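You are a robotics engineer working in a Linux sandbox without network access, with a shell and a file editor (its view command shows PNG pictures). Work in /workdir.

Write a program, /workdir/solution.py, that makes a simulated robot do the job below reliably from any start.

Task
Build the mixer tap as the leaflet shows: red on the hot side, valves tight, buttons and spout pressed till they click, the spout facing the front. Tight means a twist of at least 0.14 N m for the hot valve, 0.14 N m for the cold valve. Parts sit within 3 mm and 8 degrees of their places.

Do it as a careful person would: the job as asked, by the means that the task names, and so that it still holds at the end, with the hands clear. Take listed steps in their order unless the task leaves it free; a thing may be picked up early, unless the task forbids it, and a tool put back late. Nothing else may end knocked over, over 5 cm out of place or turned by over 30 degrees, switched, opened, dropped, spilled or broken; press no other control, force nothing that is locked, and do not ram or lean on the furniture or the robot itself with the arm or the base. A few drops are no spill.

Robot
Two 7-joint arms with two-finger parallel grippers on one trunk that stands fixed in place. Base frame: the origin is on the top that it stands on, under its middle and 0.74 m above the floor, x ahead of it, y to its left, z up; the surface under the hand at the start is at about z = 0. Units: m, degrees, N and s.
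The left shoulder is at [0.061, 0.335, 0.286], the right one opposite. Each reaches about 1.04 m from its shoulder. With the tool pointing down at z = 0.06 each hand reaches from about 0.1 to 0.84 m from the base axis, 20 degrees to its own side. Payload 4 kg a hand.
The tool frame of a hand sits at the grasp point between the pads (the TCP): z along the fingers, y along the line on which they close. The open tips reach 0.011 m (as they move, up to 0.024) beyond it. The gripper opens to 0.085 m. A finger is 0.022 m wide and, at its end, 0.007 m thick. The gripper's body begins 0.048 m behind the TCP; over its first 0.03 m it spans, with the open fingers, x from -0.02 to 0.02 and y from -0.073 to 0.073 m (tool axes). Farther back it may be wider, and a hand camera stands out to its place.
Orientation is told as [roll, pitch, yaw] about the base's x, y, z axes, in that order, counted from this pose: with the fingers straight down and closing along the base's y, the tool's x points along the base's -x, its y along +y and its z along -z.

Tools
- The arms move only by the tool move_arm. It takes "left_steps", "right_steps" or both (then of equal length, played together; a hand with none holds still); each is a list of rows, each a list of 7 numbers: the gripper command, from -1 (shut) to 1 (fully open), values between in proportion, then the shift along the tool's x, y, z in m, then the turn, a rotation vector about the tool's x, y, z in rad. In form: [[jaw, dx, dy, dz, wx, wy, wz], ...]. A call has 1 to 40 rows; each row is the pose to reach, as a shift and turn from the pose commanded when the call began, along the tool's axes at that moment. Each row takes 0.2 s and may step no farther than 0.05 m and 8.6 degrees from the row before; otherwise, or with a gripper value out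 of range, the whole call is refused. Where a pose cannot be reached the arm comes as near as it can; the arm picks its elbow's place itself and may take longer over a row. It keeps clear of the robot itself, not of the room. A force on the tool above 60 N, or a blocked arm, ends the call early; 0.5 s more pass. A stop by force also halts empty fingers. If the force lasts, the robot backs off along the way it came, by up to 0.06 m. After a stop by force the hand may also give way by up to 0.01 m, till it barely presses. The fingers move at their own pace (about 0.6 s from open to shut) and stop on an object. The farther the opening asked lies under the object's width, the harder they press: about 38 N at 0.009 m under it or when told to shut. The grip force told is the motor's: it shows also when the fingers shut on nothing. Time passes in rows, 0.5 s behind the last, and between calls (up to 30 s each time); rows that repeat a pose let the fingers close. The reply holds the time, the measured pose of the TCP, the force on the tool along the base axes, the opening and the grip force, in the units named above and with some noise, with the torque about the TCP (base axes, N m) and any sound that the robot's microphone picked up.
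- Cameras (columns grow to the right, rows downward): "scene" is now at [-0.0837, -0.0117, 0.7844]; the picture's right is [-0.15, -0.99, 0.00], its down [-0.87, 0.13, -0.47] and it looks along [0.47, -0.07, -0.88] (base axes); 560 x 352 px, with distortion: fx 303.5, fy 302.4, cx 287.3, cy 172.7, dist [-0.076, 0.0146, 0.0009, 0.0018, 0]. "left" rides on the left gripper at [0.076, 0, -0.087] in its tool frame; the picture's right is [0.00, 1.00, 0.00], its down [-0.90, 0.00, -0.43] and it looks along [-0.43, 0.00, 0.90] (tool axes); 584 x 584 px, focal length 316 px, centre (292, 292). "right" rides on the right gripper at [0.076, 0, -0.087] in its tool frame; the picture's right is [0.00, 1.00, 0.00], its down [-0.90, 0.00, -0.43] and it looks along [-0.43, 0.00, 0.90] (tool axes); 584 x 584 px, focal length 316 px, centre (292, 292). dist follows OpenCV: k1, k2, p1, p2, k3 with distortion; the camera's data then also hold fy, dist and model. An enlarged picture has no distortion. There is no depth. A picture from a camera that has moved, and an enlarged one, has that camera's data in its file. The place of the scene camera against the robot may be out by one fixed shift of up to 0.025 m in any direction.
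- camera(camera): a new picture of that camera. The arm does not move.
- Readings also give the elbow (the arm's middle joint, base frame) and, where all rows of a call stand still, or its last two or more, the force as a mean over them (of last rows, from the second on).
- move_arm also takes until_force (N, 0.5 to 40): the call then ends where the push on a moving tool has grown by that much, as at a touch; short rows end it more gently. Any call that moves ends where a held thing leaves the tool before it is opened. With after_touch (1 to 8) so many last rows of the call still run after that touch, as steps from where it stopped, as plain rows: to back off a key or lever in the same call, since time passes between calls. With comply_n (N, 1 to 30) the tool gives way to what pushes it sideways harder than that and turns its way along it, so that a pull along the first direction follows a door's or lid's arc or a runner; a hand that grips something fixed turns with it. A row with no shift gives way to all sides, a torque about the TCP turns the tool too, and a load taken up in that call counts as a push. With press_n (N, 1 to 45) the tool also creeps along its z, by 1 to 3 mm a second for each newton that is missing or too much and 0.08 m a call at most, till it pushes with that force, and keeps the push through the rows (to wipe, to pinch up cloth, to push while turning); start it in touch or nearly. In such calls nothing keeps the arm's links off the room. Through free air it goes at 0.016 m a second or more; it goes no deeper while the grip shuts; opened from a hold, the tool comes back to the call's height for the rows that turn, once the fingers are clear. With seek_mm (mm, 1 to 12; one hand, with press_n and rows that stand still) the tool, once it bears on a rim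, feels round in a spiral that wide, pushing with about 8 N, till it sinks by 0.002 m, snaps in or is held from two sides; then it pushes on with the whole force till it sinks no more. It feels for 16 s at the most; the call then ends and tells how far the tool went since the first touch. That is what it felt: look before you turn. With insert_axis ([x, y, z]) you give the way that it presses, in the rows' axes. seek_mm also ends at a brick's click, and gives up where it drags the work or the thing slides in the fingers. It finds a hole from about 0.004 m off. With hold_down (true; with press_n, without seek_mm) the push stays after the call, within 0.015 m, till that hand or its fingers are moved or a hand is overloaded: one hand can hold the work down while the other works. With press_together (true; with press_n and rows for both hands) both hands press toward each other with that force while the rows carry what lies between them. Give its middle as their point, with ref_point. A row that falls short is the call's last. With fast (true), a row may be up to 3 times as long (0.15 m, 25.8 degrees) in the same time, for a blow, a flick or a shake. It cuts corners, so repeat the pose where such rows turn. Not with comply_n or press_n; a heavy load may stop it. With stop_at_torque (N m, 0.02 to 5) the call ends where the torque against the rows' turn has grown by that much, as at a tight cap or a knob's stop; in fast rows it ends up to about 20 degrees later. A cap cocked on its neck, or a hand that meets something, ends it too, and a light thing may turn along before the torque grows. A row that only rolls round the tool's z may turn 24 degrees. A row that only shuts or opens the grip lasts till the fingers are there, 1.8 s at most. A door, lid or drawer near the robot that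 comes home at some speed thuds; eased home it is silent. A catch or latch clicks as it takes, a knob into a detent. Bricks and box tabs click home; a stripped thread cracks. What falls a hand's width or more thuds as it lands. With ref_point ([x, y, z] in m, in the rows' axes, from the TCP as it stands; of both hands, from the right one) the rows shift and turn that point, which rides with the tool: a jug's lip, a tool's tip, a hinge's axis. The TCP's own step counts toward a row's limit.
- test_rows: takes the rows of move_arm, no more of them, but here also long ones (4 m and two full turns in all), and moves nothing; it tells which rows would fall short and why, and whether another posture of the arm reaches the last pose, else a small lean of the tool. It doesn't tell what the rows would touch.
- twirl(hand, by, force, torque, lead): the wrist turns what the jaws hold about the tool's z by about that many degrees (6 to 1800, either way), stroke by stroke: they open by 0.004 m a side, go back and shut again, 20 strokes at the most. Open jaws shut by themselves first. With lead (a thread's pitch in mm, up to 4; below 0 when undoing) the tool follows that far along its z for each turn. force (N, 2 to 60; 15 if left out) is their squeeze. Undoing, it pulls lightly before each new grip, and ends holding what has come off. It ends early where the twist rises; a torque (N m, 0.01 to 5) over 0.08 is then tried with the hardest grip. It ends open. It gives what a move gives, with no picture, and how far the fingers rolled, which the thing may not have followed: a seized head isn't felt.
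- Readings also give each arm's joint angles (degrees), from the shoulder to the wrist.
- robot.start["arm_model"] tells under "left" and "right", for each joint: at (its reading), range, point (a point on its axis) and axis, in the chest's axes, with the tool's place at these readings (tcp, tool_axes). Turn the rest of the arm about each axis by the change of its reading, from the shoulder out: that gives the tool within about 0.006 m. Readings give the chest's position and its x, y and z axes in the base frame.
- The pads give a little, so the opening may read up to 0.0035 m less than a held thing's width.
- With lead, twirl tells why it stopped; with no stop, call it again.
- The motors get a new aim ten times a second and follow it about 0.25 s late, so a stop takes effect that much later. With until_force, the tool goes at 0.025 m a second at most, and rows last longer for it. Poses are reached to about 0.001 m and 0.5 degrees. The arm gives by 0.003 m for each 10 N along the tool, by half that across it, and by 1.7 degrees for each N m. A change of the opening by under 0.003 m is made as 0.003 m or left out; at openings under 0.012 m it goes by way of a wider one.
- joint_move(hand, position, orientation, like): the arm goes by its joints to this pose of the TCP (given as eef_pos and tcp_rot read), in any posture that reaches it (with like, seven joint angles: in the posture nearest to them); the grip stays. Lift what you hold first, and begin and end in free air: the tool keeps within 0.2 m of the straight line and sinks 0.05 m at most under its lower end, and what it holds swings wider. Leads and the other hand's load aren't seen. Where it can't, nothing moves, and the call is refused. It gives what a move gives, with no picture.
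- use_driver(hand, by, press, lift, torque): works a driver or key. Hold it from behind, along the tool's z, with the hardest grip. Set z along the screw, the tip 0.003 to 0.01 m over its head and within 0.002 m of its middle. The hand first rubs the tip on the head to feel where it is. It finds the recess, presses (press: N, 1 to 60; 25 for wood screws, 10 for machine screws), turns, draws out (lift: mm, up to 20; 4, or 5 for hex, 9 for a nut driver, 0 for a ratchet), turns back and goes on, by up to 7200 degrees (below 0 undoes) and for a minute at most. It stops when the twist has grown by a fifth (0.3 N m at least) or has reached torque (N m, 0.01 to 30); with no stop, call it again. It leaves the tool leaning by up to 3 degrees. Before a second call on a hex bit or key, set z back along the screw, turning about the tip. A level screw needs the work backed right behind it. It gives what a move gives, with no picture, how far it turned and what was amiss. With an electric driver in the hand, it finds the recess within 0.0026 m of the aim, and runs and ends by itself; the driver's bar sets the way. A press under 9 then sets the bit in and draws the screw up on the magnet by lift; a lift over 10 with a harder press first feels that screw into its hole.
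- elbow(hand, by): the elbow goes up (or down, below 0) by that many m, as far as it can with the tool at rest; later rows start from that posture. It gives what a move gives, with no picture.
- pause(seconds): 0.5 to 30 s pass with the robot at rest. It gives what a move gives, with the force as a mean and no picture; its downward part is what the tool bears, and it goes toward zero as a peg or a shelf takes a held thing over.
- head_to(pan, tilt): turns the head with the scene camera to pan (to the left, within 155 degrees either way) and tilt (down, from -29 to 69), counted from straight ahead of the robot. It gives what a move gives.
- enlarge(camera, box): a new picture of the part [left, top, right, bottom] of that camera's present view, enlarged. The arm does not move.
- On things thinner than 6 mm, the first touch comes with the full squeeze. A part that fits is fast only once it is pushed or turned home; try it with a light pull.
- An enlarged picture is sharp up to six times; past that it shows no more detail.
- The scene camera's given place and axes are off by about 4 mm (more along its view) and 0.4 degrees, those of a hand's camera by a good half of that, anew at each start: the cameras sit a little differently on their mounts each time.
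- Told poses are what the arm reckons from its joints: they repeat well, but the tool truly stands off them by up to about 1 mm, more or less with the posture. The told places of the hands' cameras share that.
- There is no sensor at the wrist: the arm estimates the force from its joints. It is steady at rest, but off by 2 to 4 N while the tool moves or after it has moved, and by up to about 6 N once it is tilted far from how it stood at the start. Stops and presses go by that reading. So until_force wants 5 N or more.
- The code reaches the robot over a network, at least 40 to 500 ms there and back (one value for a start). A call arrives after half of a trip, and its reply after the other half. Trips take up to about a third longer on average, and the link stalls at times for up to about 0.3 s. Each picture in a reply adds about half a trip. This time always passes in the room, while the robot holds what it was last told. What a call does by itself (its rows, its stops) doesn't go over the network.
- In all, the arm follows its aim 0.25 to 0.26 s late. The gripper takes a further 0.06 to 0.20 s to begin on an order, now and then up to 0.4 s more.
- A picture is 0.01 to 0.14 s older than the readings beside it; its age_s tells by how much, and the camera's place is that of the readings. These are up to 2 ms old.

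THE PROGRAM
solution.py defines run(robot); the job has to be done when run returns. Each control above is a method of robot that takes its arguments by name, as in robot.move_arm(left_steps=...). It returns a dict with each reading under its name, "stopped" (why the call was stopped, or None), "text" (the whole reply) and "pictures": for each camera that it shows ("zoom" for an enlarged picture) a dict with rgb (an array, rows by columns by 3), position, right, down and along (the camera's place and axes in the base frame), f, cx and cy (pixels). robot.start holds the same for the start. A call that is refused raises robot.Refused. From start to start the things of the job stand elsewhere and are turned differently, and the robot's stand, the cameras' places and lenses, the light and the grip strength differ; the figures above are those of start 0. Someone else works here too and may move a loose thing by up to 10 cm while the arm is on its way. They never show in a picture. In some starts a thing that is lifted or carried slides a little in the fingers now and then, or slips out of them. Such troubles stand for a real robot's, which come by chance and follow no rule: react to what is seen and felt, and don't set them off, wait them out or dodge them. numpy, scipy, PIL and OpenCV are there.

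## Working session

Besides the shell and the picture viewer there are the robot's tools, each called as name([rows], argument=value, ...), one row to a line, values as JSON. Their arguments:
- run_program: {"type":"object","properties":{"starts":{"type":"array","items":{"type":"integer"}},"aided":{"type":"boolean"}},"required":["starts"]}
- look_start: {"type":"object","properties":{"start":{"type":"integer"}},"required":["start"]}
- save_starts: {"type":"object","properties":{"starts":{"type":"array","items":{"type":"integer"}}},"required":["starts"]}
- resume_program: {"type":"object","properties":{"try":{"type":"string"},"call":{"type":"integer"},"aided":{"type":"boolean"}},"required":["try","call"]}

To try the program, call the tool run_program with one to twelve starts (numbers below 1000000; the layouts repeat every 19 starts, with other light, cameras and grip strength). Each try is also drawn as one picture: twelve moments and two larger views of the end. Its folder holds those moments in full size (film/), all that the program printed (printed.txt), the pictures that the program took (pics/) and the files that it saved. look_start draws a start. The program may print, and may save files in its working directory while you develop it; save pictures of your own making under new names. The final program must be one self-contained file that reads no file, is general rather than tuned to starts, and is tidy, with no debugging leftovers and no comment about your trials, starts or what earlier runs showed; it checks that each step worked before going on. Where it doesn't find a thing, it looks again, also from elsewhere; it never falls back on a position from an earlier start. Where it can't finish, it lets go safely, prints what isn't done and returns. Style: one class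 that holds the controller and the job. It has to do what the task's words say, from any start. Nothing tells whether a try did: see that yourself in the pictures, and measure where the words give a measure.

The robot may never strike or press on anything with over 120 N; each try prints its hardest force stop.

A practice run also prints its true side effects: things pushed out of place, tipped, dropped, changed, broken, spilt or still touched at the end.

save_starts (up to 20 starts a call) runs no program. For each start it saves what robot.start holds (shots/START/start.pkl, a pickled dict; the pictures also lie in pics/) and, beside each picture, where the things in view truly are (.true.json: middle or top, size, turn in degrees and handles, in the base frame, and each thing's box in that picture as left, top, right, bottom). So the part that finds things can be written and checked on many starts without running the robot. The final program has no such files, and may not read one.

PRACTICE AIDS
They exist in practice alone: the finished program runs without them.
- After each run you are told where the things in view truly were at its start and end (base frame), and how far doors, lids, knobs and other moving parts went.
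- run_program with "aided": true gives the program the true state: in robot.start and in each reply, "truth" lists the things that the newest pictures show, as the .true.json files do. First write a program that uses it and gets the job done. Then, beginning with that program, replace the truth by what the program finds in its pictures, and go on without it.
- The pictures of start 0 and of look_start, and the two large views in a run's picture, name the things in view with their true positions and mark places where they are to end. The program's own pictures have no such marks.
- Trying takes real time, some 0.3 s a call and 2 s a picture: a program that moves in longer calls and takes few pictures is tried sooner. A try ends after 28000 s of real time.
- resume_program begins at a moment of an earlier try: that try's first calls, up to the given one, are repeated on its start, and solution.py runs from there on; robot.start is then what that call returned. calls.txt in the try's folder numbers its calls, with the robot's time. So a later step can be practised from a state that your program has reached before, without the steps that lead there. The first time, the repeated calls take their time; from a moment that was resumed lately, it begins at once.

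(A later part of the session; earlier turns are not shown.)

```bash
cd /workdir; cat src/p3.py
```

```text
# ------------------------------------------------------------------------ the tap and its bench
# The bench frame lies on the table under the middle of the tap body, with the front toward -x.
# A part's frame lies in the middle of its foot, with z up along its axis.

HERE = np.eye(4)
SEAT_SPAN = 0.076
BOARD_MIDDLE, BOARD_SIZE = 0.06, (0.26, 0.68)
SIDE_WALL, BACK_WALL, FRONT_EDGE = 0.595, 0.43, -0.365
LEAFLET_FOOT, LEAFLET_SLOPE, LEAFLET_WIDTH, LEAFLET_TOP = 0.205, 54, 0.42, 0.27
# Blocks that stand on the table, as middle x and y, half sizes and top: board, body, its plate, the spout's
# cradle, and the rests of washers and valves.
BLOCKS = np.array([(60, 0, 130, 340, 12), (0, 0, 45, 125, 38), (0, 0, 28, 104, 48),
                   (90.5, 94, 17, 4, 20), (90.5, 23, 17, 4, 20), (135, -34, 4, 17, 20),
                   (-25, 185, 10.5, 10.5, 21), (-25, -185, 10.5, 10.5, 21), (50, 185, 8, 8, 14.5), (50, -185, 8, 8, 14.5)]) / 1000


def upright(x, y, *steps):
    """Cylinders on one upright axis, each given as radius, foot and top in mm."""
    return [(x, y, foot, x, y, top, radius) for radius, foot, top in steps]


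BOSS_POSTS = np.array(upright(0, 0, (16, 0, 78)) + [
    post for y in (-76, 76) for post in upright(0, y, (18.3, 0, 66), (11, 0, 68.8))]) / 1000
POSTS = np.r_[BOSS_POSTS, np.array([
    post for side in (-1, 1) for post in upright(-25, 185 * side, (15, 0, 21), (11, 0, 25))
    + upright(50, 185 * side, (12.5, 0, 28.5)) + upright(60, 275 * side, (4, 0, 24))]) / 1000]

SEAT = [(8.5, 46, 0), (19, 46, 0), (19, 64.5), (17.5, 66), (11, 66, 0.7), (11, 68.3, 0.7), (10.5, 68.8, 0.7),
        (9, 68.8), (8.5, 68.3)]
SOCKET = [(8.5, 46, 0), (16, 46, 0), (16, 76.8), (14.8, 78), (9.7, 78), (8.5, 76.8)]
WASHER = [(12, 0.1, 0.3), (16.5, 0.1, 0.3), (17, 0.6), (17, 3.4), (16.5, 3.9, 0.5), (12, 3.9, 0.5), (11.5, 3.4),
          (11.5, 0.6)]
STEM = [(0, 34.7), (4, 34.7, 0.5), (4, 61.5, 0.5), (3, 63.2, 0.5), (0, 63.2)]
VALVE = [(0, 0), (6, 0, 0.5), (7, 1, 0.5), (7, 14.5, 0), (14.5, 14.5, 0), (14.9, 15.7), (14, 18, 0, 0), (14, 31.8, 1.5),
         (13.2, 34.7)] + STEM[1:]
COVER = [(20, 0), (24.6, 0, 0.5), (24.6, 3.7), (22.7, 5.5), (22.8, 35.2, 0), (22, 38.4, 0), (19.6, 41.9), (18.4, 42.6),
         (12.8, 47), (5.5, 47), (5.5, 44.3, 0.5), (20, 36, 0)]
HUB = [(5.7, 0), (9.8, 0), (11, 1.2), (11, 16.8), (9.8, 18), (5.7, 18), (4.5, 16.8), (4.5, 1.2)]
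SPOKE = [(0, 10), (4.2, 10, 0), (3.7, 19, 0), (5, 22, 0), (5.8, 24.5, 0), (4.6, 26.5, 0), (3.1, 28.2, 0.5), (0, 28.2)]
BUTTON = [(4.2, 0), (9.9, 0, 0.5), (10.5, 0.5), (10.5, 5.8), (9.7, 6.1, 0.7, 0), (9.7, 8, 0, 0), (10.5, 8.6),
          (10.5, 8.9), (8.2, 12), (0, 12), (0, 6), (4.2, 6, 0)]
RING = [(17, 0), (24, 0), (24, 7.7), (19.6, 14), (16.8, 14)]
RISER = [(0, 0), (6.6, 0), (7.6, 1), (7.6, 5), (7.6, 7), (7.6, 12), (7.6, 13.8), (7.6, 22, 0.5), (12.2, 22, 0.5),
         (13.2, 23), (13.2, 28.6), (12.2, 29.6), (9.4, 29.6, 0.5), (9.4, 134, 0), (0, 134)]
OUTLET = [(0, 0), (10.5, 0), (11.5, 1), (11.5, 19), (0, 19)]
BEND = [(0, -7.7), (9.4, -7.7, 0), (9.4, 7.7, 0), (0, 7.7)]

BOSSES = [(SOCKET, HERE), (SEAT, shift(y=SEAT_SPAN)), (SEAT, shift(y=-SEAT_SPAN))]
SPOKES = [(SPOKE, shift(z=0.0115) @ turn('z', a) @ turn('y', 90)) for a in (0, 90, 180, 270)]
ARC = [(BEND, shift(-0.0438, 0, 0.134) @ turn('y', -a) @ shift(0.0433)) for a in range(9, 180, 18)]
SPOUT = [(RISER, HERE), (OUTLET, shift(-0.0876, 0, 0.11))] + ARC

BODY = make_shape(BOSSES)
BENCH = make_shape(BOSSES, [[(x + dx * a, y + dy * b, top) for a, b in ((-1, -1), (1, -1), (1, 1), (-1, 1))]
                            for x, y, dx, dy, top in 1000 * BLOCKS[:2]], gap=0.003)
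DOTS = {side: np.array([(-35.6 + x, 91.5 * side + y, 38) for x, y in product((-2, 0, 2), repeat=2)]) / 1000
        for side in (-1, 1)}

LEANS = (0, 10, 20, 32, 45, 55, 65, 80, 90, 115, 125, 135)


def grips(spins, width, height, depths, leans=LEANS, shifts=(0,), cost=0):
    """Ways to hold a part, each with the tool's pose in the part's frame.

    The jaws close across the part's axis, at the given height and spin. The fingers lean from that
    axis, reach past it by one of the depths, and may be shifted sideways (all in mm).
    """
    return [Record(width=width / 1000, lean=lean,
                   cost=cost + 1.5 * min(abs(lean), 90) + 25 * depths.index(depth) + 3 * abs(aside),
                   tool=(turn('z', spin) @ shift(z=height / 1000) @ turn('y', lean) @ DOWN
                         @ shift(aside / 1000, 0, depth / 1000 - tip_reach(width / 1000))))
            for spin, lean, depth, aside in product(spins, sorted({*leans, *(-a for a in leans)}), depths, shifts)
            if lean or not aside]


def make_kind(name, pieces, solids, holds, onto, home, entry, tilts, lays, spins=(0,), tint=None, **traits):
    """A kind of part.

    onto lists the profiles that show at its place, each with its height. home and entry are the
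    heights of its foot when it is put there, and where it first meets the tap. It may be found resting
    at the tilts and spins given, and be laid down at the tilts in lays. tint lists radius and height of
    rings just over its red or blue.
    """
    shape = make_shape(pieces)
    size = norm(shape.hull - shape.middle, axis=1).max()
    cell = float(np.clip(size / 30, 0.0006, 0.002))
    rests = [turn('z', heading) @ turn('y', tilt) @ turn('z', spin) for tilt, spin in product(tilts, spins)
             for heading in np.linspace(0, 360, int(0.9 * np.sin(np.radians(tilt)) * size / cell + 1), False)]
    rings = tint and np.concatenate([radius * CIRCLE + [0, 0, z] for radius, z in tint]) / 1000
    traits = {'period': 15,        # a spin by this much makes no difference to it
              'aligned': False,    # whether it has to end square with the body
              'fastening': None,
              'travel': 0,         # how far its fastening draws it in
              'slack': 0.002,      # by how much its height on its place may seem to differ
              'play': 0.002,       # how far off the middle it still finds its way on
              'stand_off': 0.05,   # how far behind a grasp the open hand is clear of it
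              'colours': ('red', 'blue') if tint else (None, None), **traits}
    return Record(name=name, shape=shape, size=size, cell=cell, solids=np.array(solids) / 1000, grips=holds,
                  place=make_shape([(profile, shift(z=z / 1000)) for profile, z in onto]), home=home / 1000,
                  entry=entry / 1000, rests=np.array(rests), lays=lays, spins=spins, tint=rings, **traits)


ASIDE = (0, -6, 6)
KINDS = [
    make_kind('washer', [(WASHER, HERE)], upright(0, 0, (17, 0, 4)),
              grips([0], 34, 2, (2.2, 1.5, 0.8), LEANS[:4], ASIDE), [(SEAT, 0)], 66, 68.8,
              (0, 20, 40, 60), (0, 45), tint=[(14.5, 4.7)], colours=('red', 'red'), slack=0.0015, play=0.001),
    make_kind('valve', [(VALVE, HERE)], upright(0, 0, (8, 0, 15), (15.5, 14.5, 35), (4, 35, 63)),
              grips([0], 27.5, 26, (6, 3), LEANS[:9]), [(SEAT, 0), (WASHER, 66)], 61, 70,
              (0, 72, 90, 108), (90,), tint=[(7, 35.5), (11.5, 35.5), (14.3, 33.5)], period=60, fastening='thread', travel=0.0045),
    make_kind('cover', [(COVER, HERE)], upright(0, 0, (23.5, 0, 41), (17, 41, 47)),
              grips([0], 47, 28, (10, 5)), [(SEAT, 0), (VALVE, 56.5)], 48, 78,
              (0, 15, 30, 45, 90, 180), (0, 90)),
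    make_kind('handle', [(HUB, HERE)] + SPOKES,
              upright(0, 0, (11, 0, 18)) + [(-28.5, 0, 11.5, 28.5, 0, 11.5, 5.5), (0, -28.5, 11.5, 0, 28.5, 11.5, 5.5)],
              grips([45], 36, 11.5, (8.5, 5), (0, 10)) + grips([45], 38, 11.5, (8.5, 7), (20,))
              + grips([45], 41.5, 11.5, (9.5,), (32,), cost=30) + grips([0], 57, 11.5, (7, 4), LEANS, ASIDE, cost=30),
              [(COVER, 48), (STEM, 56.5)], 95, 119.5,
              (0, 15, 30, 45, 150, 180), (0, 35, 50, 65), range(0, 90, 15), period=90, aligned=True),
    make_kind('button', [(BUTTON, HERE)], upright(0, 0, (10.5, 0, 12)),
              grips([0], 21, 6, (4.2, 2.5), LEANS, ASIDE), [(HUB, 95), (STEM, 56.5)], 114, 119.5,
              (0, 25, 90, 180), (0, 35, 50, 90), tint=[(5, 12.7), (9.3, 11.6), (10.7, 9.7)], fastening='snap', slack=0.0025,
              play=0.0015),
    make_kind('ring', [(RING, HERE)], upright(0, 0, (24, 0, 14)),
              grips([0], 48, 6, (4, 2.5), LEANS, ASIDE), [(SOCKET, 0)], 48, 78,
              (0, 15, 30, 45, 160, 180), (0, 35, 50, 65), play=0.0015),
    make_kind('spout', SPOUT,
              upright(0, 0, (8, 0, 22), (13.5, 22, 30), (10, 30, 134)) + upright(-88, 0, (11.5, 110, 134))
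              + [(*1000 * moved(pose, np.array([[0, 0, -0.008], [0, 0, 0.008]])).ravel(), 10) for _, pose in ARC],
              [grip for off in (0, -15, 15, -30, 30)
               for grip in grips([off - 90, off + 90], 19.5, 83, (10, 6, 3), (32, 40, 50, 65, 90), cost=abs(off))],
              [(SOCKET, 0), (RING, 48)], 56.3, 78, (90,), (90,), (-90, 90), period=360, aligned=True,
              fastening='snap', slack=0.004, stand_off=0.08)]


def sides_of(kind):
    return (0,) if kind.name in ('ring', 'spout') else (1, -1)


def make_steps(hot_side):
    """The leaflet's steps in order. The sides of a pair take turns at coming first, which saves a change of hands."""
    steps, below = [], {}
    for number, kind in enumerate(KINDS):
        for side in sides_of(kind)[::(-1) ** number]:
            axis = shift(y=side * SEAT_SPAN)
            steps.append(Record(kind=kind, title={hot_side: 'hot ', -hot_side: 'cold ', 0: ''}[side] + kind.name,
                                tint=kind.colours[side != hot_side], axis=axis, below=below.get(side),
                                goals=axis @ shift(z=kind.home) @ turn('z', np.arange(0, 360, kind.period)),
                                part=None, fast=False, done=False, tries=0, turnovers=0))
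            below[side] = steps[-1]
    return steps


def middle_of(kind, pose):
    return moved(pose, kind.shape.middle)[..., 0, :]


def solids_of(part):
    return moved_cylinders(part.pose, part.kind.solids)


def followed(kind, before, after):
    """The least motion that takes a part from one pose to another, given its symmetry."""
    period = kind.period if kind.aligned else 1e-3
    spin = heading_of(inv(before) @ after)
    return after @ turn('z', wrapped(spin, period) - spin) @ inv(before)


def slid_poses(kind, pose, pads):
    """Poses into which a held part may have slid, or swung about the line on which the pads close."""
    step = min(np.degrees(0.005 / kind.size), 9)
    swings = pads @ turn('y', np.arange(-36, 36.1, step)) @ inv(pads) @ pose
    spins = turn('z', np.arange(-60, 61, 12) if kind.period == 360 else [0])
    drops = [shift(*drop * way) for drop, way in product(np.arange(-0.004, 0.03, 2 * kind.cell + 0.003),
                                                         (pads[:3, 2], DOWN[:3, 2]))]
    return (np.array(drops)[:, None, None] @ swings[:, None] @ spins).reshape(-1, 4, 4)


def tint_of(kind, pose, view):
    if kind.tint is None:
        return None
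    eye = moved(inv(pose), view.camera[:3, 3])[0]
    hue = hue_at(view, moved(pose, kind.tint[~self_hidden(kind.shape, kind.tint, eye)]))
    return hue if hue in kind.colours else None


def mere_rim(kind, pose, view):
    """Whether a washer in this pose lacks its colour. The rims of the bare seat and rest look much like one."""
    return kind.name == 'washer' and not tint_of(kind, pose, view)


def favour(poses):
    """A head start for the poses in which parts rest most often: upright, or else lying or upside down."""
    tilt = tilt_of(poses)
    return 0.05 * (tilt < 8) + 0.04 * (abs(wrapped(tilt, 90)) < 8)


def varied_best(poses, scores, count):
    """The best few of some scored poses that are not alike."""
    chosen = []
    for i in np.argsort(-scores)[:12 * count]:
        if len(chosen) < count and all(poses[i, :3, 2] @ poses[j, :3, 2] < 0.97
                                       or norm(poses[i, :3, 3] - poses[j, :3, 3]) > 0.004 for j in chosen):
            chosen.append(i)
    return poses[chosen], scores[chosen]


def best_fit(kind, views, guesses, rise, tip, widths=FINE, floor=None):
    """The pose of a resting part, fitted from the best of some guesses, and its support in the last view.

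    rise and tip tell how far off its height and its tilt (rad) may be. A part that nearly stands
    upright is taken to do so, and to stand on the floor if it is near it.
    """
    def fitted(guess, height, tilt):
        new, supports = fit(kind.shape, views, guess, [0.006, 0.006, height, tilt, tilt, 0.2], widths)
        return Record(pose=new, seen=supports[-1], merit=np.mean(supports))

    best = max((fitted(guess, rise, tip) for guess in guesses), key=lambda found: found.merit + favour(found.pose))
    if tilt_of(best.pose) < 10:
        level = shift(*middle_of(kind, best.pose)) @ turn('z', heading_of(best.pose)) @ shift(*-kind.shape.middle)
        sink = floor(moved(level, kind.shape.hull)).max() - level[2, 3] if floor else np.inf
        if abs(sink) < 0.006:
            ray = middle_of(kind, level) - views[-1].camera[:3, 3]
            level, rise = shift(*sink * ray / ray[2]) @ level, 0.0003
        level = fitted(level, rise, 1e-6)
        if level.merit > best.merit - 0.05:
            best = level
    return best.pose, best.seen
```

```bash
cd /workdir; cat src/p4.py
```

```text
# ----------------------------------------------------------------------------------- the job

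TOUCH = 7            # N of push that count as a touch
TIGHT = 0.3          # N m: well over the twist asked for, as the wrist feels it only roughly
THREAD_PITCH = 1.5   # mm
GAPS = (0.009, 0.004)  # by how much the fingers open wider than a part, with room and without
HOVER = 0.14         # the height at which a part waits over its place
CONVINCING = 0.42    # support from which a part counts as seen
CLEAR = 0.05         # evidence from which a part counts as found, rather than as a faint lead
TRIES = 14           # how often a step is taken up before the job is left undone


class TapBuilder:
    """Drives the two arms and the cameras, and builds the tap with them."""

    def __init__(self, robot):
        self.robot = robot
        self.readings = robot.start
        self.lenses = robot.start['pictures']
        self.mounts = {camera: HERE for camera in ('scene', *HANDS)}
        self.drift = {hand: np.zeros(3) for hand in HANDS}
        self.jaws = {hand: FULLY_OPEN for hand in HANDS}
        self.parked = set()
        self.rest_joints = {}
        self.hand = 'left'
        self.stand_off = 0
        self.held = None
        self.slipped = None
        self.clicked = False
        self.bench = None
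        self.bench_for = {}
        self.leaflet = 0.0
        self.hot_side = None
        self.parts = []
        self.false_leads = []
        self.lost_track = True

    # ---- controls and readings

    def call(self, control, **arguments):
        reply = getattr(self.robot, control)(**arguments)
        self.readings = {**self.readings, **reply}
        sounds = [line for line in reply['text'].splitlines() if line.startswith('heard')]
        self.clicked |= any('snap' in sound or 'click' in sound for sound in sounds)
        if self.held and ('left the tool' in (reply['stopped'] or '') or self.opening() < 0.003):
            self.held.part.pose = self.tool() @ self.held.in_hand
            self.slipped, self.held, self.lost_track = self.held.part, None, True
            raise RuntimeError('it slipped out of the fingers')
        return reply

    def tool(self, hand=None):
        """A hand's pose, reckoned so that it agrees with the told place of its camera."""
        hand = hand or self.hand
        pose = shift(*self.readings[hand + '_eef_pos'] + self.drift[hand])
        pose[:3, :3] = Rotation.from_euler('xyz', self.readings[hand + '_tcp_rot'], degrees=True).as_matrix()
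        return pose @ DOWN

    def joints(self, hand=None):
        return np.array(self.readings[(hand or self.hand) + '_joint angles'], float)

    def opening(self, hand=None):
        return self.readings[(hand or self.hand) + '_opening']

    def play(self, steps, wider=0, **options):
        """Moves the working hand through these shifts and turns. Tells why it stopped, if it did."""
        jaws = np.clip(2 * (np.full(len(steps), self.jaws[self.hand]) + wider) / FULLY_OPEN - 1, -1, 1)
        self.parked.discard(self.hand)
        return self.call('move_arm', **{self.hand + '_steps': np.c_[jaws, steps].tolist()}, **options)['stopped']

    def set_jaws(self, opening):
        if abs(opening - self.jaws[self.hand]) > 0.001:
            self.jaws[self.hand] = opening
            self.play(np.zeros((1, 6)))

    def close_on(self, width):
        """Shuts the fingers by small steps, as a blow would tilt a part. Tells whether they hold this width."""
        openings = [*np.arange(self.jaws[self.hand] - 0.0031, max(width - 0.011, 0.012), -0.0031), 0]
        self.jaws[self.hand] = 0.0
        self.play(np.zeros((len(openings), 6)), np.array(openings))
        return abs(self.opening() - width) < 0.005

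    def slide(self, goal, stride=0.03, rest=0, **options):
        """Moves the tool straight to a pose. Tells why it stopped, if it did."""
        way = as_step(inv(self.tool()) @ goal)
        count = int(min(max(norm(way[:3]) / stride, np.degrees(norm(way[3:])) / 7) + 1, 38))
        stopped = self.play([way * min(k / count, 1) for k in range(1, count + rest + 1)], **options)
        if not options and (stopped or apart(self.tool(), goal)[0] > 0.008):
            raise RuntimeError(f'the arm did not get there ({stopped})')
        return stopped

    def feel(self, goal, force=TOUCH):
        """Creeps to a pose, or as far as a touch. Tells whether it touched."""
        return bool(self.slide(goal, 0.003, until_force=force))

    def creep_up(self, goal, backward, distances):
        """Creeps toward a pose by stages, each of which takes out the error of the last. Tells whether it touched."""
        return any(self.feel(shift(*distance * np.array(backward)) @ goal) for distance in distances)

    # ---- keeping clear of things

    def floor(self, points):
        """The height of what lies under these points: table, board or tap body."""
        local = moved(inv(self.bench), points)[..., None, :2]
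        return ((abs(local - BLOCKS[:, :2]) < BLOCKS[:, 2:4]).all(-1) * BLOCKS[:, 4]).max(-1)

    def things(self, without=None):
        """Cylinders round the posts of the bench and round the parts."""
        return np.concatenate([moved_cylinders(self.bench, POSTS)]
                              + [solids_of(part) for part in self.parts if part is not without])

    def clearance(self, hand, centres, radii, without=None):
        """The least gap between a group of spheres (the last axis of groups) and anything around."""
        other = 'left' if hand == 'right' else 'right'
        posture = self.joints(other) if hand == self.hand else self.rest_joints[other]
        shoulder, elbow, wrist, tool = (link[:3, 3] for link in links(other, posture))
        cylinders = np.r_[TRUNK, [np.r_[a + 0.05 * unit(a - b), b + 0.03 * unit(b - a), radius] for a, b, radius in
                                  ((shoulder, elbow, 0.06), (elbow, wrist, 0.06), (wrist, tool, 0.095))]]
        gaps = centres[..., 2]
        if self.bench is not None:
            cylinders = np.r_[cylinders, self.things(without)]
            x, y, z = np.moveaxis(moved(inv(self.bench), centres), -1, 0)
            slope = np.radians(LEAFLET_SLOPE)
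            leaflet = np.maximum(np.maximum((LEAFLET_FOOT - x) * np.sin(slope) + z * np.cos(slope), z - LEAFLET_TOP),
                                 abs(y - self.leaflet) - LEAFLET_WIDTH / 2 - 0.02)
            gaps = np.min([z, SIDE_WALL - 0.01 - abs(y), BACK_WALL - 0.01 - x, leaflet] + [
                np.maximum(np.maximum(abs(x - bx) - dx, abs(y - by) - dy), z - top) for bx, by, dx, dy, top in BLOCKS], 0)
        points = centres.reshape(-1, 3)
        ends = cylinders[:, :6].reshape(-1, 2, 3)
        near = ((ends.min(1) < points.max(0) + 0.18) & (ends.max(1) > points.min(0) - 0.18)).all(1)
        return (np.minimum(gaps, cylinder_gaps(centres, cylinders[near])) - radii).min(-1)

    def headroom(self, part, pose):
        """How far a part has to rise from this pose to be clear above its neighbours."""
        hull, things = moved(pose, part.kind.shape.hull), self.things(part)
        near = norm(things[:, None, 3:5] - hull[:, :2], axis=2).min(1) < 0.05 + things[:, 6]
        return max(np.max(things[near][:, [2, 5]], initial=0) - hull[:, 2].min() + 0.02, 0.04)

    def workable(self, hand, stations, without=None, least=0.0001):
        """Which of several courses the hand can follow, each through (tool poses, opening) stations.

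        Gives the indices of these courses, and for each its joint angles at the first station and
        their strain, posture by posture.
        """
        index = np.flatnonzero(stations[0][0][:, 2, 2] < 0.1)
        for tools, opening in stations[::-1]:
            if len(index):
                centres, radii = hand_spheres(opening)
                index = index[self.clearance(hand, moved(tools[index], centres), radii, without) > least]
        if not len(index):
            return index, np.zeros((0, 7)), np.zeros(0)
        joints, strain = map(np.array, zip(*(postures(hand, tools[index]) for tools, _ in stations)))
        strain = np.where(abs(joints - joints[0])[..., 4:].max((0, -1)) < 75, strain.max(0), np.inf)
        course, posture = np.nonzero(np.isfinite(strain))
        if len(course):
            free = self.clearance(hand, *arm_spheres(hand, joints[:, course, posture][[0, -1]])).min(0) > 0
            course, posture = course[free], posture[free]
        return index[course], joints[0, course, posture], strain[course, posture]

    def margin_on(self, route):
        """By how much a route through these joint angles keeps more clearance than it needs."""
        path = np.concatenate([np.linspace(a, b, int(abs(b - a).max() / 3) + 2) for a, b in zip(route, route[1:])])
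        tools = links(self.hand, path)[3]
        tools[:, :3, 3] += np.linspace(self.tool()[:3, 3] - tools[0, :3, 3], 0, len(path))
        centres, radii = hand_spheres(self.opening())
        if self.held:
            load = moved(self.held.in_hand, self.held.part.kind.shape.hull)
            centres, radii = np.r_[centres, load], np.r_[radii, np.full(len(load), 0.003)]
        gaps = np.minimum(self.clearance(self.hand, moved(tools, centres), radii, self.held and self.held.part),
                          self.clearance(self.hand, *arm_spheres(self.hand, path)) + 0.015)
        return gaps.min() - min(0.015, gaps[0] - 0.003, gaps[-1] - 0.003)

    def routes_to(self, goal):
        """Routes from the present joint angles to others: straight, raised at the ends, or with the arm swung up."""
        def nearest(tool, joints):
            options, strain = (a[0] for a in postures(self.hand, tool[None]))
            cost = abs(options - joints).max(1) + 0.2 * strain
            return [options[cost.argmin()]] if np.isfinite(cost.min()) else []

        def raised(joints, rise):
            return nearest(shift(z=rise) @ links(self.hand, joints)[3], joints) if rise else []

        start = self.joints()
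        for first, last in sorted(product((0, 0.05, 0.1, 0.18), repeat=2), key=lambda r: sum(r) + 0.1 * all(r)):
            yield [start, *raised(start, first), *raised(goal, last), goal]
        for swing, rise in product((15, 30, 45), (0, 0.08)):
            first, last = [start, *raised(start, rise)], [*raised(goal, rise), goal]
            yield [*first, first[-1] - swing * np.eye(7)[1], last[0] - swing * np.eye(7)[1], *last]
        yield [start, *raised(start, 0.1), *nearest(self.rest_pose(), goal), *raised(goal, 0.1), goal]

    def travel(self, tools, joints, costs):
        """Takes the working hand through free air to the handiest of some poses, each with its posture and cost.

        Gives the index of that pose.
        """
        turns = abs(joints - self.joints()).max(1)
        for i in np.argsort(turns + costs)[:16]:
            distance, angle = apart(self.tool(), tools[i])
            if distance < 0.02 and angle < 15 and turns[i] < 30:
                self.slide(tools[i], rest=1)
                return i
            for route in self.routes_to(joints[i]):
                if self.margin_on(route) >= 0:
                    self.follow(route, tools[i])
                    return i
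        raise RuntimeError('there is no free way for the arm')

    def follow(self, route, tool):
        """Moves the arm by its joints along a route that ends at this tool pose."""
        stops = [q for a, b in zip(route, route[1:]) for q in np.linspace(a, b, int(abs(b - a).max() / 110) + 2)[1:]]
        self.parked.discard(self.hand)
        for stop in stops:
            pose = tool if stop is stops[-1] else links(self.hand, stop)[3]
            orientation = Rotation.from_matrix((pose @ DOWN)[:3, :3]).as_euler('xyz', degrees=True)
            try:
                reply = self.call('joint_move', hand=self.hand, position=(pose[:3, 3] - self.drift[self.hand]).tolist(),
                                  orientation=orientation.tolist(), like=stop.tolist())
            except self.robot.Refused:
                self.slide(pose)
            else:
                if reply['stopped']:
                    raise RuntimeError(reply['stopped'])

    def reach(self, tools, costs=0):
        """Travels to the handiest of these tool poses."""
        index, joints, strain = self.workable(self.hand, [(tools, self.opening())])
        if not len(index):
            raise RuntimeError('that is out of reach')
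        self.travel(tools[index], joints, strain + (np.zeros(len(tools)) + costs)[index])

    def rest_pose(self):
        side = HANDS[self.hand]
        return shift(0.38, 0.36 * side, 0.36) @ turn('z', 90 * side) @ DOWN

    def park(self, *hands):
        for hand in sorted(set(hands) - self.parked, key=lambda hand: hand != self.hand):
            self.hand = hand
            self.reach(self.rest_pose()[None])
            self.parked.add(hand)
            self.rest_joints[hand] = self.joints()

    def work_with(self, hand):
        self.park(*set(HANDS) - {hand})
        self.hand = hand
        self.bench = self.bench_for.get(hand, self.bench)

    def hand_near(self, point):
        return 'left' if point[1] > self.bench[1, 3] / 2 else 'right'

    # ---- looking

    def enlarged(self, camera, box):
        picture = self.call('enlarge', camera=camera, box=[int(edge) for edge in box])['pictures']['zoom']
        told = np.eye(4)
        told[:3] = np.c_[picture['right'], picture['down'], picture['along'], picture['position']]
        if camera in HANDS:
            self.drift[camera] += (told - self.tool(camera) @ HAND_CAMERA)[:3, 3]
        return make_view(picture['rgb'], picture['f'], (picture['cx'], picture['cy']), told @ self.mounts[camera],
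                         self.opening(camera) if camera in HANDS else None)

    def overview(self):
        return self.enlarged('scene', (0, 0, *self.lenses['scene']['rgb'].shape[1::-1]))

    def scene_view(self, points):
        """A sharp view from the head of all that lies between these points."""
        corners, size = project(self.overview(), points), np.array(self.lenses['scene']['rgb'].shape[1::-1])
        tile = size // 4
        first = np.clip(corners.min(0), 0, size - tile)
        last = np.clip(corners.max(0) - tile, first, size - tile)
        counts = np.ceil((last - first) / (tile - 12)).astype(int) + 1
        return stitched([self.enlarged('scene', (x, y, x + tile[0], y + tile[1]))
                         for x, y in product(*(np.linspace(*span).astype(int) for span in zip(first, last, counts)))])

    def box_round(self, point, radius):
        """The box in the working hand's picture round a point, or None if it is not well in view."""
        lens = self.lenses[self.hand]
        view = make_view(None, lens['f'], (lens['cx'], lens['cy']), self.tool() @ HAND_CAMERA)
        middle, size = project(view, point), min(lens['rgb'].shape[:2])
        half = int(np.clip(1.15 * radius * magnification(view, point), size / 12 + 1, size / 2))
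        if (abs(middle - size / 2) > 0.45 * size).any():
            return None
        middle = np.clip(middle, half, size - half).astype(int)
        return np.r_[middle - half, middle + half]

    def close_up(self, point, radius):
        box = self.box_round(point, radius)
        if box is None:
            raise RuntimeError('it is out of the picture')
        return self.enlarged(self.hand, box)

    def aim_at(self, point, radius, earlier=()):
        """Brings the hand camera to bear on a point, from another side than the earlier views."""
        ray = np.array([-0.22, 0, 0.975])
        tools, costs = [], []
        for yaw, pitch, roll, far in product(range(0, 360, 30), (-35, 0, 25), (-30, 0, 30), (0, 0.07)):
            tool = turn('z', yaw) @ turn('y', pitch) @ turn('x', roll) @ DOWN
            sight = tool[:3, :3] @ ray
            tool[:3, 3] = point - (0.14 + 1.4 * radius + far) * sight - tool[:3, :3] @ HAND_CAMERA[:3, 3]
            alike = max([sight @ unit(point - view.camera[:3, 3]) for view in earlier], default=0)
            tools.append(tool)
            costs.append(0.8 * (abs(pitch) + abs(roll)) + 400 * far + 2000 * max(alike - 0.87, 0))
        self.reach(np.array(tools), costs)
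        self.call('pause', seconds=0.5)

    # ---- finding the bench

    def find_bench(self):
        """Finds the board, the body and the leaflet roughly, with the scene camera."""
        self.mounts['scene'] = HERE
        self.park(*HANDS)
        self.call('head_to', pan=0, tilt=62)
        self.call('pause', seconds=0.5)
        view = self.overview()
        cell = 0.005
        grid = np.moveaxis(np.mgrid[-0.05:0.8:cell, -0.7:0.7:cell, 0.012:0.013][..., 0], 0, -1)
        wood = is_wood(sample(view.rgb, project(view, grid))).astype(float)
        inner, outer = (ndimage.uniform_filter(wood, (np.add(BOARD_SIZE, rim) / cell).astype(int)) for rim in (0, 0.06))
        x, y, _ = grid[np.unravel_index((outer - inner).argmax(), wood.shape)]
        guesses = shift(x, y) @ turn('z', np.arange(-20, 21, 2)) @ shift(-BOARD_MIDDLE)
        poses, scores = slide_over(BENCH, view, guesses, 0.04)
        pose, (seen,) = fit(BENCH, [view], poses[scores.argmax()], [0.02] * 3 + [0.003, 0.003, 0.03], (8, 5, 3, 2))
        if seen < 0.3:
            raise RuntimeError('the board is not to be seen')
        near = self.scene_view(moved(pose, 1.4 * BODY.hull))
        pose, _ = fit(BENCH, [view, near], pose, [0.002] * 3 + [0.003] * 3, FINE[:3])
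        self.bench = shift(*pose[:2, 3]) @ turn('z', heading_of(pose))
        across = np.arange(-0.5, 0.5, cell)
        paper = ~is_wood(sample(view.rgb, project(view, moved(pose, np.c_[0 * across + 0.26, across, 0 * across + 0.02]))))
        self.leaflet = across[ndimage.uniform_filter1d(paper * 1.0, int(LEAFLET_WIDTH / cell), mode='constant').argmax()]
        return view, pose

    def calibrate(self, hand):
        """Finds how this hand's camera sits on its mount, and the body as this arm reckons it."""
        self.work_with(hand)
        side, views = HANDS[hand], []
        self.mounts[hand] = HERE
        for y, z, yaw in ((0.06, 0.25, 90), (0.05, 0.16, 15), (0.07, 0.16, 165), (0, 0.25, 165)):
            self.reach((self.bench @ shift(0, side * y, z) @ turn('z', side * yaw) @ DOWN)[None])
            self.call('pause', seconds=0.5)
            middle = moved(self.bench, np.array([0, side * 0.035, 0.065]))[0]
            views.append(self.close_up(middle, 0.075 if views else 0.12))
            if len(views) == 1:
                (pose,), _ = slide_over(BODY, cropped(views[0], middle, 0.16, 0.001), self.bench[None], 0.04)
                self.bench, _ = fit(BODY, views, pose, [0.005, 0.005, 1e-4, 1e-5, 1e-5, 0.01], (3, 2, 1))

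        def seen_pose(x, view):
            return inv(view.camera @ as_pose(x)) @ self.bench @ as_pose(np.r_[x[6:9], 0, 0, x[9]])

        x = align(BODY, views, seen_pose, [0.003] * 3 + [0.005] * 3 + [0.004, 0.004, 0.0005, 0.01], (3, 2, 1.5, 1, 0.6, 0.4))
        if min(support(BODY, view, seen_pose(x, view)) for view in views) < CONVINCING:
            raise RuntimeError('the tap body is not to be seen clearly')
        self.mounts[hand] = as_pose(x)
        self.bench = self.bench_for[hand] = self.bench @ as_pose(np.r_[x[6:9], 0, 0, x[9]])
        hues = [hue_at(view, moved(self.bench, DOTS[side])) for view in views]
        if any(hues):
            self.hot_side = side if hues.count('red') > hues.count('blue') else -side

    def get_bearings(self):
        view, bench_in_view = self.find_bench()
        for hand in ('right', 'left'):
            self.calibrate(hand)
        if self.hot_side is None:
            raise RuntimeError('the red and blue dots are not to be seen')
        self.mounts['scene'] = inv(view.camera) @ self.bench @ inv(bench_in_view) @ view.camera
```

```bash
cd /workdir; sed -n 1,290p src/p5.py
```

```text
    # ---- finding the parts

    def sightings(self, kind, view, point, reach, lifts, aloft=False):
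        """The likeliest poses of a part near a point of a view, with their scores.

        The part is tried at these lifts over the floor or, if aloft, over the point.
        """
        poses = shift(*point - self.bench[:3, 3]) @ self.bench @ kind.rests @ shift(*-kind.shape.middle)
        hulls, ray = moved(poses, kind.shape.hull), view.camera[:3, 3] - point
        rises = np.add.outer(lifts, (self.floor(hulls) - hulls[..., 2]).max(1) * (not aloft))
        poses = np.tile(poses, (len(lifts), 1, 1))
        poses[:, :3, 3] += np.outer(rises, ray / ray[2])
        near = cropped(view, point, kind.size + reach, kind.cell)
        poses, scores = slide_over(kind.shape, near, poses, reach)
        return varied_best(poses, scores * (1 + favour(poses)), 4)

    def missing(self, kind):
        return len(sides_of(kind)) - sum(part.kind is kind for part in self.parts)

    def leads_for(self, kind, view):
        """Parts of one kind that a view may show, each with the evidence for it."""
        spots, crowd = busy_spots(view, min(kind.size, 0.06))
        x, y, _ = moved(inv(self.bench), spots).T
        on_leaflet = (x > LEAFLET_FOOT + 0.02) & (abs(y - self.leaflet) < LEAFLET_WIDTH / 2 + 0.03)
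        crowd *= (abs(y) < SIDE_WALL) & (x > FRONT_EDGE) & (x < BACK_WALL) & ~on_leaflet
        leads = [(*self.sightings(kind, view, spots[i], kind.size, (0.002,)), crowd[i])
                 for i in np.argsort(-crowd)[:int(0.4 / kind.size) + 2] if crowd[i]]
        for guesses, _, clutter in sorted(leads, key=lambda lead: -lead[1][0] - 0.2 * lead[2])[:7]:
            near = cropped(view, middle_of(kind, guesses[0]), kind.size + 0.01, kind.cell / 2)
            pose, seen = best_fit(kind, [near], guesses, 0.0005, 0.05, (1.6, 1.1, 0.8), self.floor)
            tried = any(lead.kind is kind and norm(middle_of(kind, lead.pose) - middle_of(kind, pose)) < 0.012
                        for lead in self.false_leads)
            if not tried and not mere_rim(kind, pose, near):
                yield Record(kind=kind, pose=pose, tint=tint_of(kind, pose, near), step=None, views={},
                             evidence=(seen + 0.15 * clutter - 0.26) * np.sqrt(kind.size))

    def search(self, view, *bars):
        """Adds the parts that a view shows to the known ones, in one round for each bar on the evidence."""
        blank_out(view, self.things()[len(POSTS):])
        for bar in bars:
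            leads = [lead for kind in KINDS if self.missing(kind) for lead in self.leads_for(kind, view)]
            for part in sorted(leads, key=lambda lead: -lead.evidence):
                unclaimed = sample(view.rgb, project(view, moved(part.pose, part.kind.shape.hull)))[:, 3].mean()
                if part.evidence > bar and unclaimed > 0.5 and self.missing(part.kind):
                    self.parts.append(part)
                    blank_out(view, solids_of(part))

    def survey(self):
        """Finds all loose parts anew, with the scene camera."""
        self.park(*HANDS)
        corners = [(x, y, 0.02) for x in (-0.25, 0.3) for y in (-SIDE_WALL, SIDE_WALL)]
        view = self.scene_view(moved(self.bench, np.array(corners)))
        self.parts = [part for part in self.parts if part.step]
        blank_out(view, moved_cylinders(self.bench, BOSS_POSTS))
        self.search(view, CLEAR, 0)
        self.lost_track = False

    def part_for(self, step):
        """The loose part that a step needs. Where the scene camera misses it or misleads, the hands look for it."""
        def candidates():
            return [part for part in self.parts
                    if part.kind is step.kind and not part.step and part.tint in (step.tint, None)]

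        if self.lost_track or not candidates():
            self.survey()
            if step.tries % 3 == 0:
                self.parts = [part for part in self.parts
                              if part.kind is not step.kind or part.step or part.evidence > CLEAR]
        for x, y in product((0.05, -0.15, 0.22), (0.12, -0.12, 0.4, -0.4)):
            if not candidates():
                point = moved(self.bench, np.array([x, y, 0.02]))[0]
                self.work_with(self.hand_near(point))
                with suppress(RuntimeError):
                    self.aim_at(point, 0.12)
                    self.search(self.close_up(point, 0.17), CLEAR)
        if not candidates():
            self.false_leads.clear()
            raise RuntimeError('it is nowhere to be seen')
        place = (self.bench @ step.goals[0])[:3, 3]
        return min(candidates(), key=lambda part: norm(part.pose[:3, 3] - place) + (part.tint != step.tint))

    def locate(self, part):
        """Corrects the pose of a part with the hand camera, from where it is or else from elsewhere."""
        kind, tried, floor = part.kind, [], None if part.step else self.floor
        reach = 0.012 if part.views or part.step else 0.03
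        middle, radius = middle_of(kind, part.pose), kind.size + reach
        for look in range(3):
            if look:
                self.aim_at(middle, radius, tried)
            if self.box_round(middle, radius) is None:
                continue
            view = cropped(self.close_up(middle, radius), middle, radius, kind.cell / 3)
            tried.append(view)
            aloft = part.pose[2, 3] > 0.04
            guesses = [part.pose, *self.sightings(kind, view, middle, reach, (0, 0.005, 0.01), aloft)[0]]
            if part.step:
                seated = self.bench @ part.step.goals[0] @ turn('z', np.arange(0, kind.period, 5))
                seated, scores = slide_over(kind.shape, cropped(view, middle, radius, kind.cell), seated, 0.003)
                guesses.append(seated[scores.argmax()])
            pose, seen = best_fit(kind, [view], guesses, 0.004, 0.2, floor=floor)
            if seen < CONVINCING * (0.7 if part.views and not look else 1) or mere_rim(kind, pose, view):
                continue
            views = [*part.views.get(self.hand, [])[-2:], view]
            if len(views) > 1:
                common, common_seen = best_fit(kind, views, [part.pose, pose], 0.004, 0.2, floor=floor)
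                pose, views = (common, views) if common_seen > 0.75 * seen else (pose, [view])
            part.pose, part.tint, part.views[self.hand] = pose, tint_of(kind, pose, view) or part.tint, views
            return
        self.forget(part)
        raise RuntimeError('it is not where it was expected')

    def unseat(self, part):
        """Takes a part to be loose again, unless it has clicked in."""
        step = part.step
        if step and not (step.fast and part.kind.fastening == 'snap'):
            step.part = part.step = None

    def forget(self, part):
        self.unseat(part)
        if not part.step:
            self.parts = [other for other in self.parts if other is not part]
            self.false_leads.append(part)
            self.lost_track = True

    def check_hold(self):
        """Looks at how the part lies in the fingers. Tells how far that is from what was thought.

        The spout is too large for the hand's picture, so the scene camera looks at it as well.
        """
        held, tool = self.held, self.tool()
        kind, before = held.part.kind, tool @ held.in_hand
        middle, radius = middle_of(kind, before), kind.size + 0.015
        views = [self.close_up(middle, radius)]
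        if kind.name == 'spout':
            views.append(self.scene_view(middle + radius * CIRCLE))
        slid = slid_poses(kind, before, tool @ shift(z=tip_reach(self.opening()) - 0.005))
        slid, _ = varied_best(*slide_over(kind.shape, cropped(views[-1], middle, radius, kind.cell), slid, 0.006), 4)
        views = [cropped(view, middle, radius, kind.cell / 3) for view in views]
        fits = [fit(kind.shape, views, tool @ held.as_taken, [0.0007, 0.0007, 0.002, 0.05, 0.05, 0.05])]
        fits += [fit(kind.shape, views, guess, [0.002, 0.002, 0.003, 0.07, 0.07, 0.1]) for guess in slid]
        pose, supports = max(fits, key=lambda result: np.mean(result[1]) + 0.07 * (result is fits[0]))
        held.in_sight = max(supports) > 0.8 * CONVINCING
        if held.in_sight:
            held.in_hand = inv(tool) @ pose
            held.part.tint = tint_of(kind, pose, views[0]) or held.part.tint
            if pose is not fits[0][0]:
                held.as_taken = held.in_hand
        return norm(moved(before, kind.shape.hull) - moved(tool @ held.in_hand, kind.shape.hull), axis=1).max()

    def check_place(self, step):
        """Looks at the place for a step. Tells by what shift the tap is off, and takes that into account."""
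        place = self.bench @ step.axis
        middle = moved(place, step.kind.place.middle)[0]
        if self.box_round(middle, 0.04) is None:
            return HERE
        view = cropped(self.close_up(middle, 0.04), middle, 0.04, 0.00025)
        if step.below and mere_rim(step.below.kind, step.below.part.pose, view):
            self.put_back()
            step.below.done = False
            raise RuntimeError('the washer does not show on its seat')
        pose, (seen,) = fit(step.kind.place, [view], place, [0.002, 0.002, 0.0002, 1e-6, 1e-6, 1e-6])
        offset = shift(*(pose - place)[:2, 3]) if seen >= CONVINCING else HERE
        self.bench = self.bench_for[self.hand] = offset @ self.bench
        return offset

    # ---- taking and setting down

    def ways_to_put(self, hand, part, goals, in_hand, width, gap, least=0.0001):
        """The goals (in the bench frame) at which a hand can set a part down and leave it.

        Gives these goals and the tool's pose as it hovers over each, with joint angles and strain.
        """
        goals = self.bench @ goals
        ends = goals @ inv(in_hand)
        hovers = ends.copy()
        hovers[:, :2, 3] -= 0.035 * ends[:, :2, 0]
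        hovers[:, 2, 3] += HOVER - moved(goals, part.kind.shape.hull)[..., 2].min(1)
        stations = [(hovers, width), (ends @ shift(z=-part.kind.stand_off), width + gap), (ends, width + gap),
                    (ends, width)]
        index, joints, strain = self.workable(hand, stations, part, least)
        return goals[index], hovers[index], joints, strain

    def plan_grasp(self, part, pose, goals, holds, hurried=False):
        """The handiest grasp of a part at this pose with which it can be set down at one of the goals, or None."""
        spun = pose @ turn('z', np.arange(0, 360, part.kind.period))
        near, best = self.hand_near(pose[:3, 3]), None
        options = [(grip.cost + 60 * (hand != near) + 40 * GAPS.index(gap), grip, hand, gap)
                   for grip, hand, gap in product(holds, HANDS, GAPS)]
        for cost, grip, hand, gap in sorted(options, key=lambda option: option[0]):
            if best and (hurried or cost + 20 > best.cost):
                break
            grasps, opening = spun @ grip.tool, grip.width + gap
            stations = [(grasps @ shift(z=-part.kind.stand_off), opening), (shift(z=0.05) @ grasps, grip.width),
                        (grasps @ shift(z=-0.015), opening), (grasps, opening), (grasps, grip.width)]
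            index, joints, strain = self.workable(hand, stations, part)
            if not len(index):
                continue
            _, _, ends, end_strain = self.ways_to_put(hand, part, goals, inv(grip.tool), grip.width, GAPS[-1])
            if not len(ends):
                continue
            strain = strain + (0.3 * abs(joints[:, None] - ends).max(2) + end_strain).min(1)
            cost += (strain + 0.4 * abs(joints - self.joints(hand)).max(1)).min()
            if not best or cost < best.cost:
                best = Record(cost=cost, hand=hand, grip=grip, opening=opening, goals=goals,
                              grasps=grasps[index], joints=joints, strain=strain)
        return best

    def plan_for(self, part, goals, holds):
        """A grasp that leads to one of the goals, or else to a resting place from which one does."""
        plan = self.plan_grasp(part, part.pose, goals, holds)
        if plan or part.step or not part.views:
            return plan
        for places in self.resting_places(part):
            if self.plan_grasp(part, part.pose, places, holds, True):
                useful = [bool(self.plan_grasp(part, self.bench @ place, goals, holds, True)) for place in places]
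                plan = self.plan_grasp(part, part.pose, places[useful], holds)
                if plan:
                    return plan

    def take(self, part, goals, holds, tint=None):
        """Grasps a part so as to suit some goals, or else some resting places. Gives the ones it suits.

        One that does not stand upright is first seen from two sides by the hand that takes it.
        """
        kind = part.kind
        for _ in range(7):
            before = part.pose
            plan = self.plan_for(part, goals, holds) if part.views or tilt_of(before) < 10 else None
            if part.views and not plan:
                break
            self.work_with(plan.hand if plan else self.hand_near(before[:3, 3]))
            ready = plan and (tilt_of(before) < 10 or self.hand in part.views)
            if ready:
                self.set_jaws(plan.opening)
                grasp = plan.grasps[self.travel(plan.grasps @ shift(z=-kind.stand_off), plan.joints, 2 * plan.strain)]
            else:
                self.aim_at(middle_of(kind, before), kind.size + 0.015)
            self.locate(part)
            if tint and part.tint not in (tint, None):
                raise RuntimeError('that is the one of the other colour')
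            if ready:
                grasp = followed(kind, before, part.pose) @ grasp
                distance, angle = apart(self.tool() @ shift(z=kind.stand_off), grasp)
                if distance < 0.0025 and angle < 4:
                    self.grasp(part, grasp, plan.grip)
                    return plan.goals
        part.views = {}
        raise RuntimeError('there is no way to grasp it')

    def grasp(self, part, pose, grip):
        part.views, self.stand_off = {}, part.kind.stand_off
        if self.creep_up(pose, -pose[:3, 2], (0.016, 0.006, 0)):
            if apart(self.tool(), pose)[0] > 0.003:
                self.lost_track = True
                raise RuntimeError('the fingers met something')
            self.slide(shift(z=0.0008) @ self.tool())
        if not self.close_on(grip.width):
            self.set_jaws(grip.width + GAPS[0])
            raise RuntimeError('the fingers did not close on it')
        self.clicked &= bool(part.step)
        in_hand = inv(self.tool()) @ part.pose
        self.held = Record(part=part, in_hand=in_hand, as_taken=in_hand, in_sight=False, gap=GAPS[-1],
                           origin=inv(self.bench) @ part.pose, setbacks=0)

    def lift(self):
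        start, part = self.tool(), self.held.part
        rise = self.headroom(part, start @ self.held.in_hand)
        if self.feel(shift(z=0.015) @ start, 12):
            self.let_go()
            self.forget(part)
            raise RuntimeError('it does not come up freely')
        self.slide(shift(z=rise) @ start, 0.02, rest=2)
        self.check_hold()

    def carry_to(self, goals):
        """Brings the held part over one of some goals, and gives that goal in the base frame."""
        held = self.held
        for _ in range(3):
            for held.gap in GAPS:
                ends, hovers, joints, strain = self.ways_to_put(self.hand, held.part, goals, held.in_hand,
                                                                self.opening(), held.gap, -0.004)
                if len(ends):
                    break
            else:
                raise RuntimeError('it cannot be set down as it is held')
            best = self.travel(hovers, joints, strain)
            if self.check_hold() < 0.003:
                break
        return ends[best]
```

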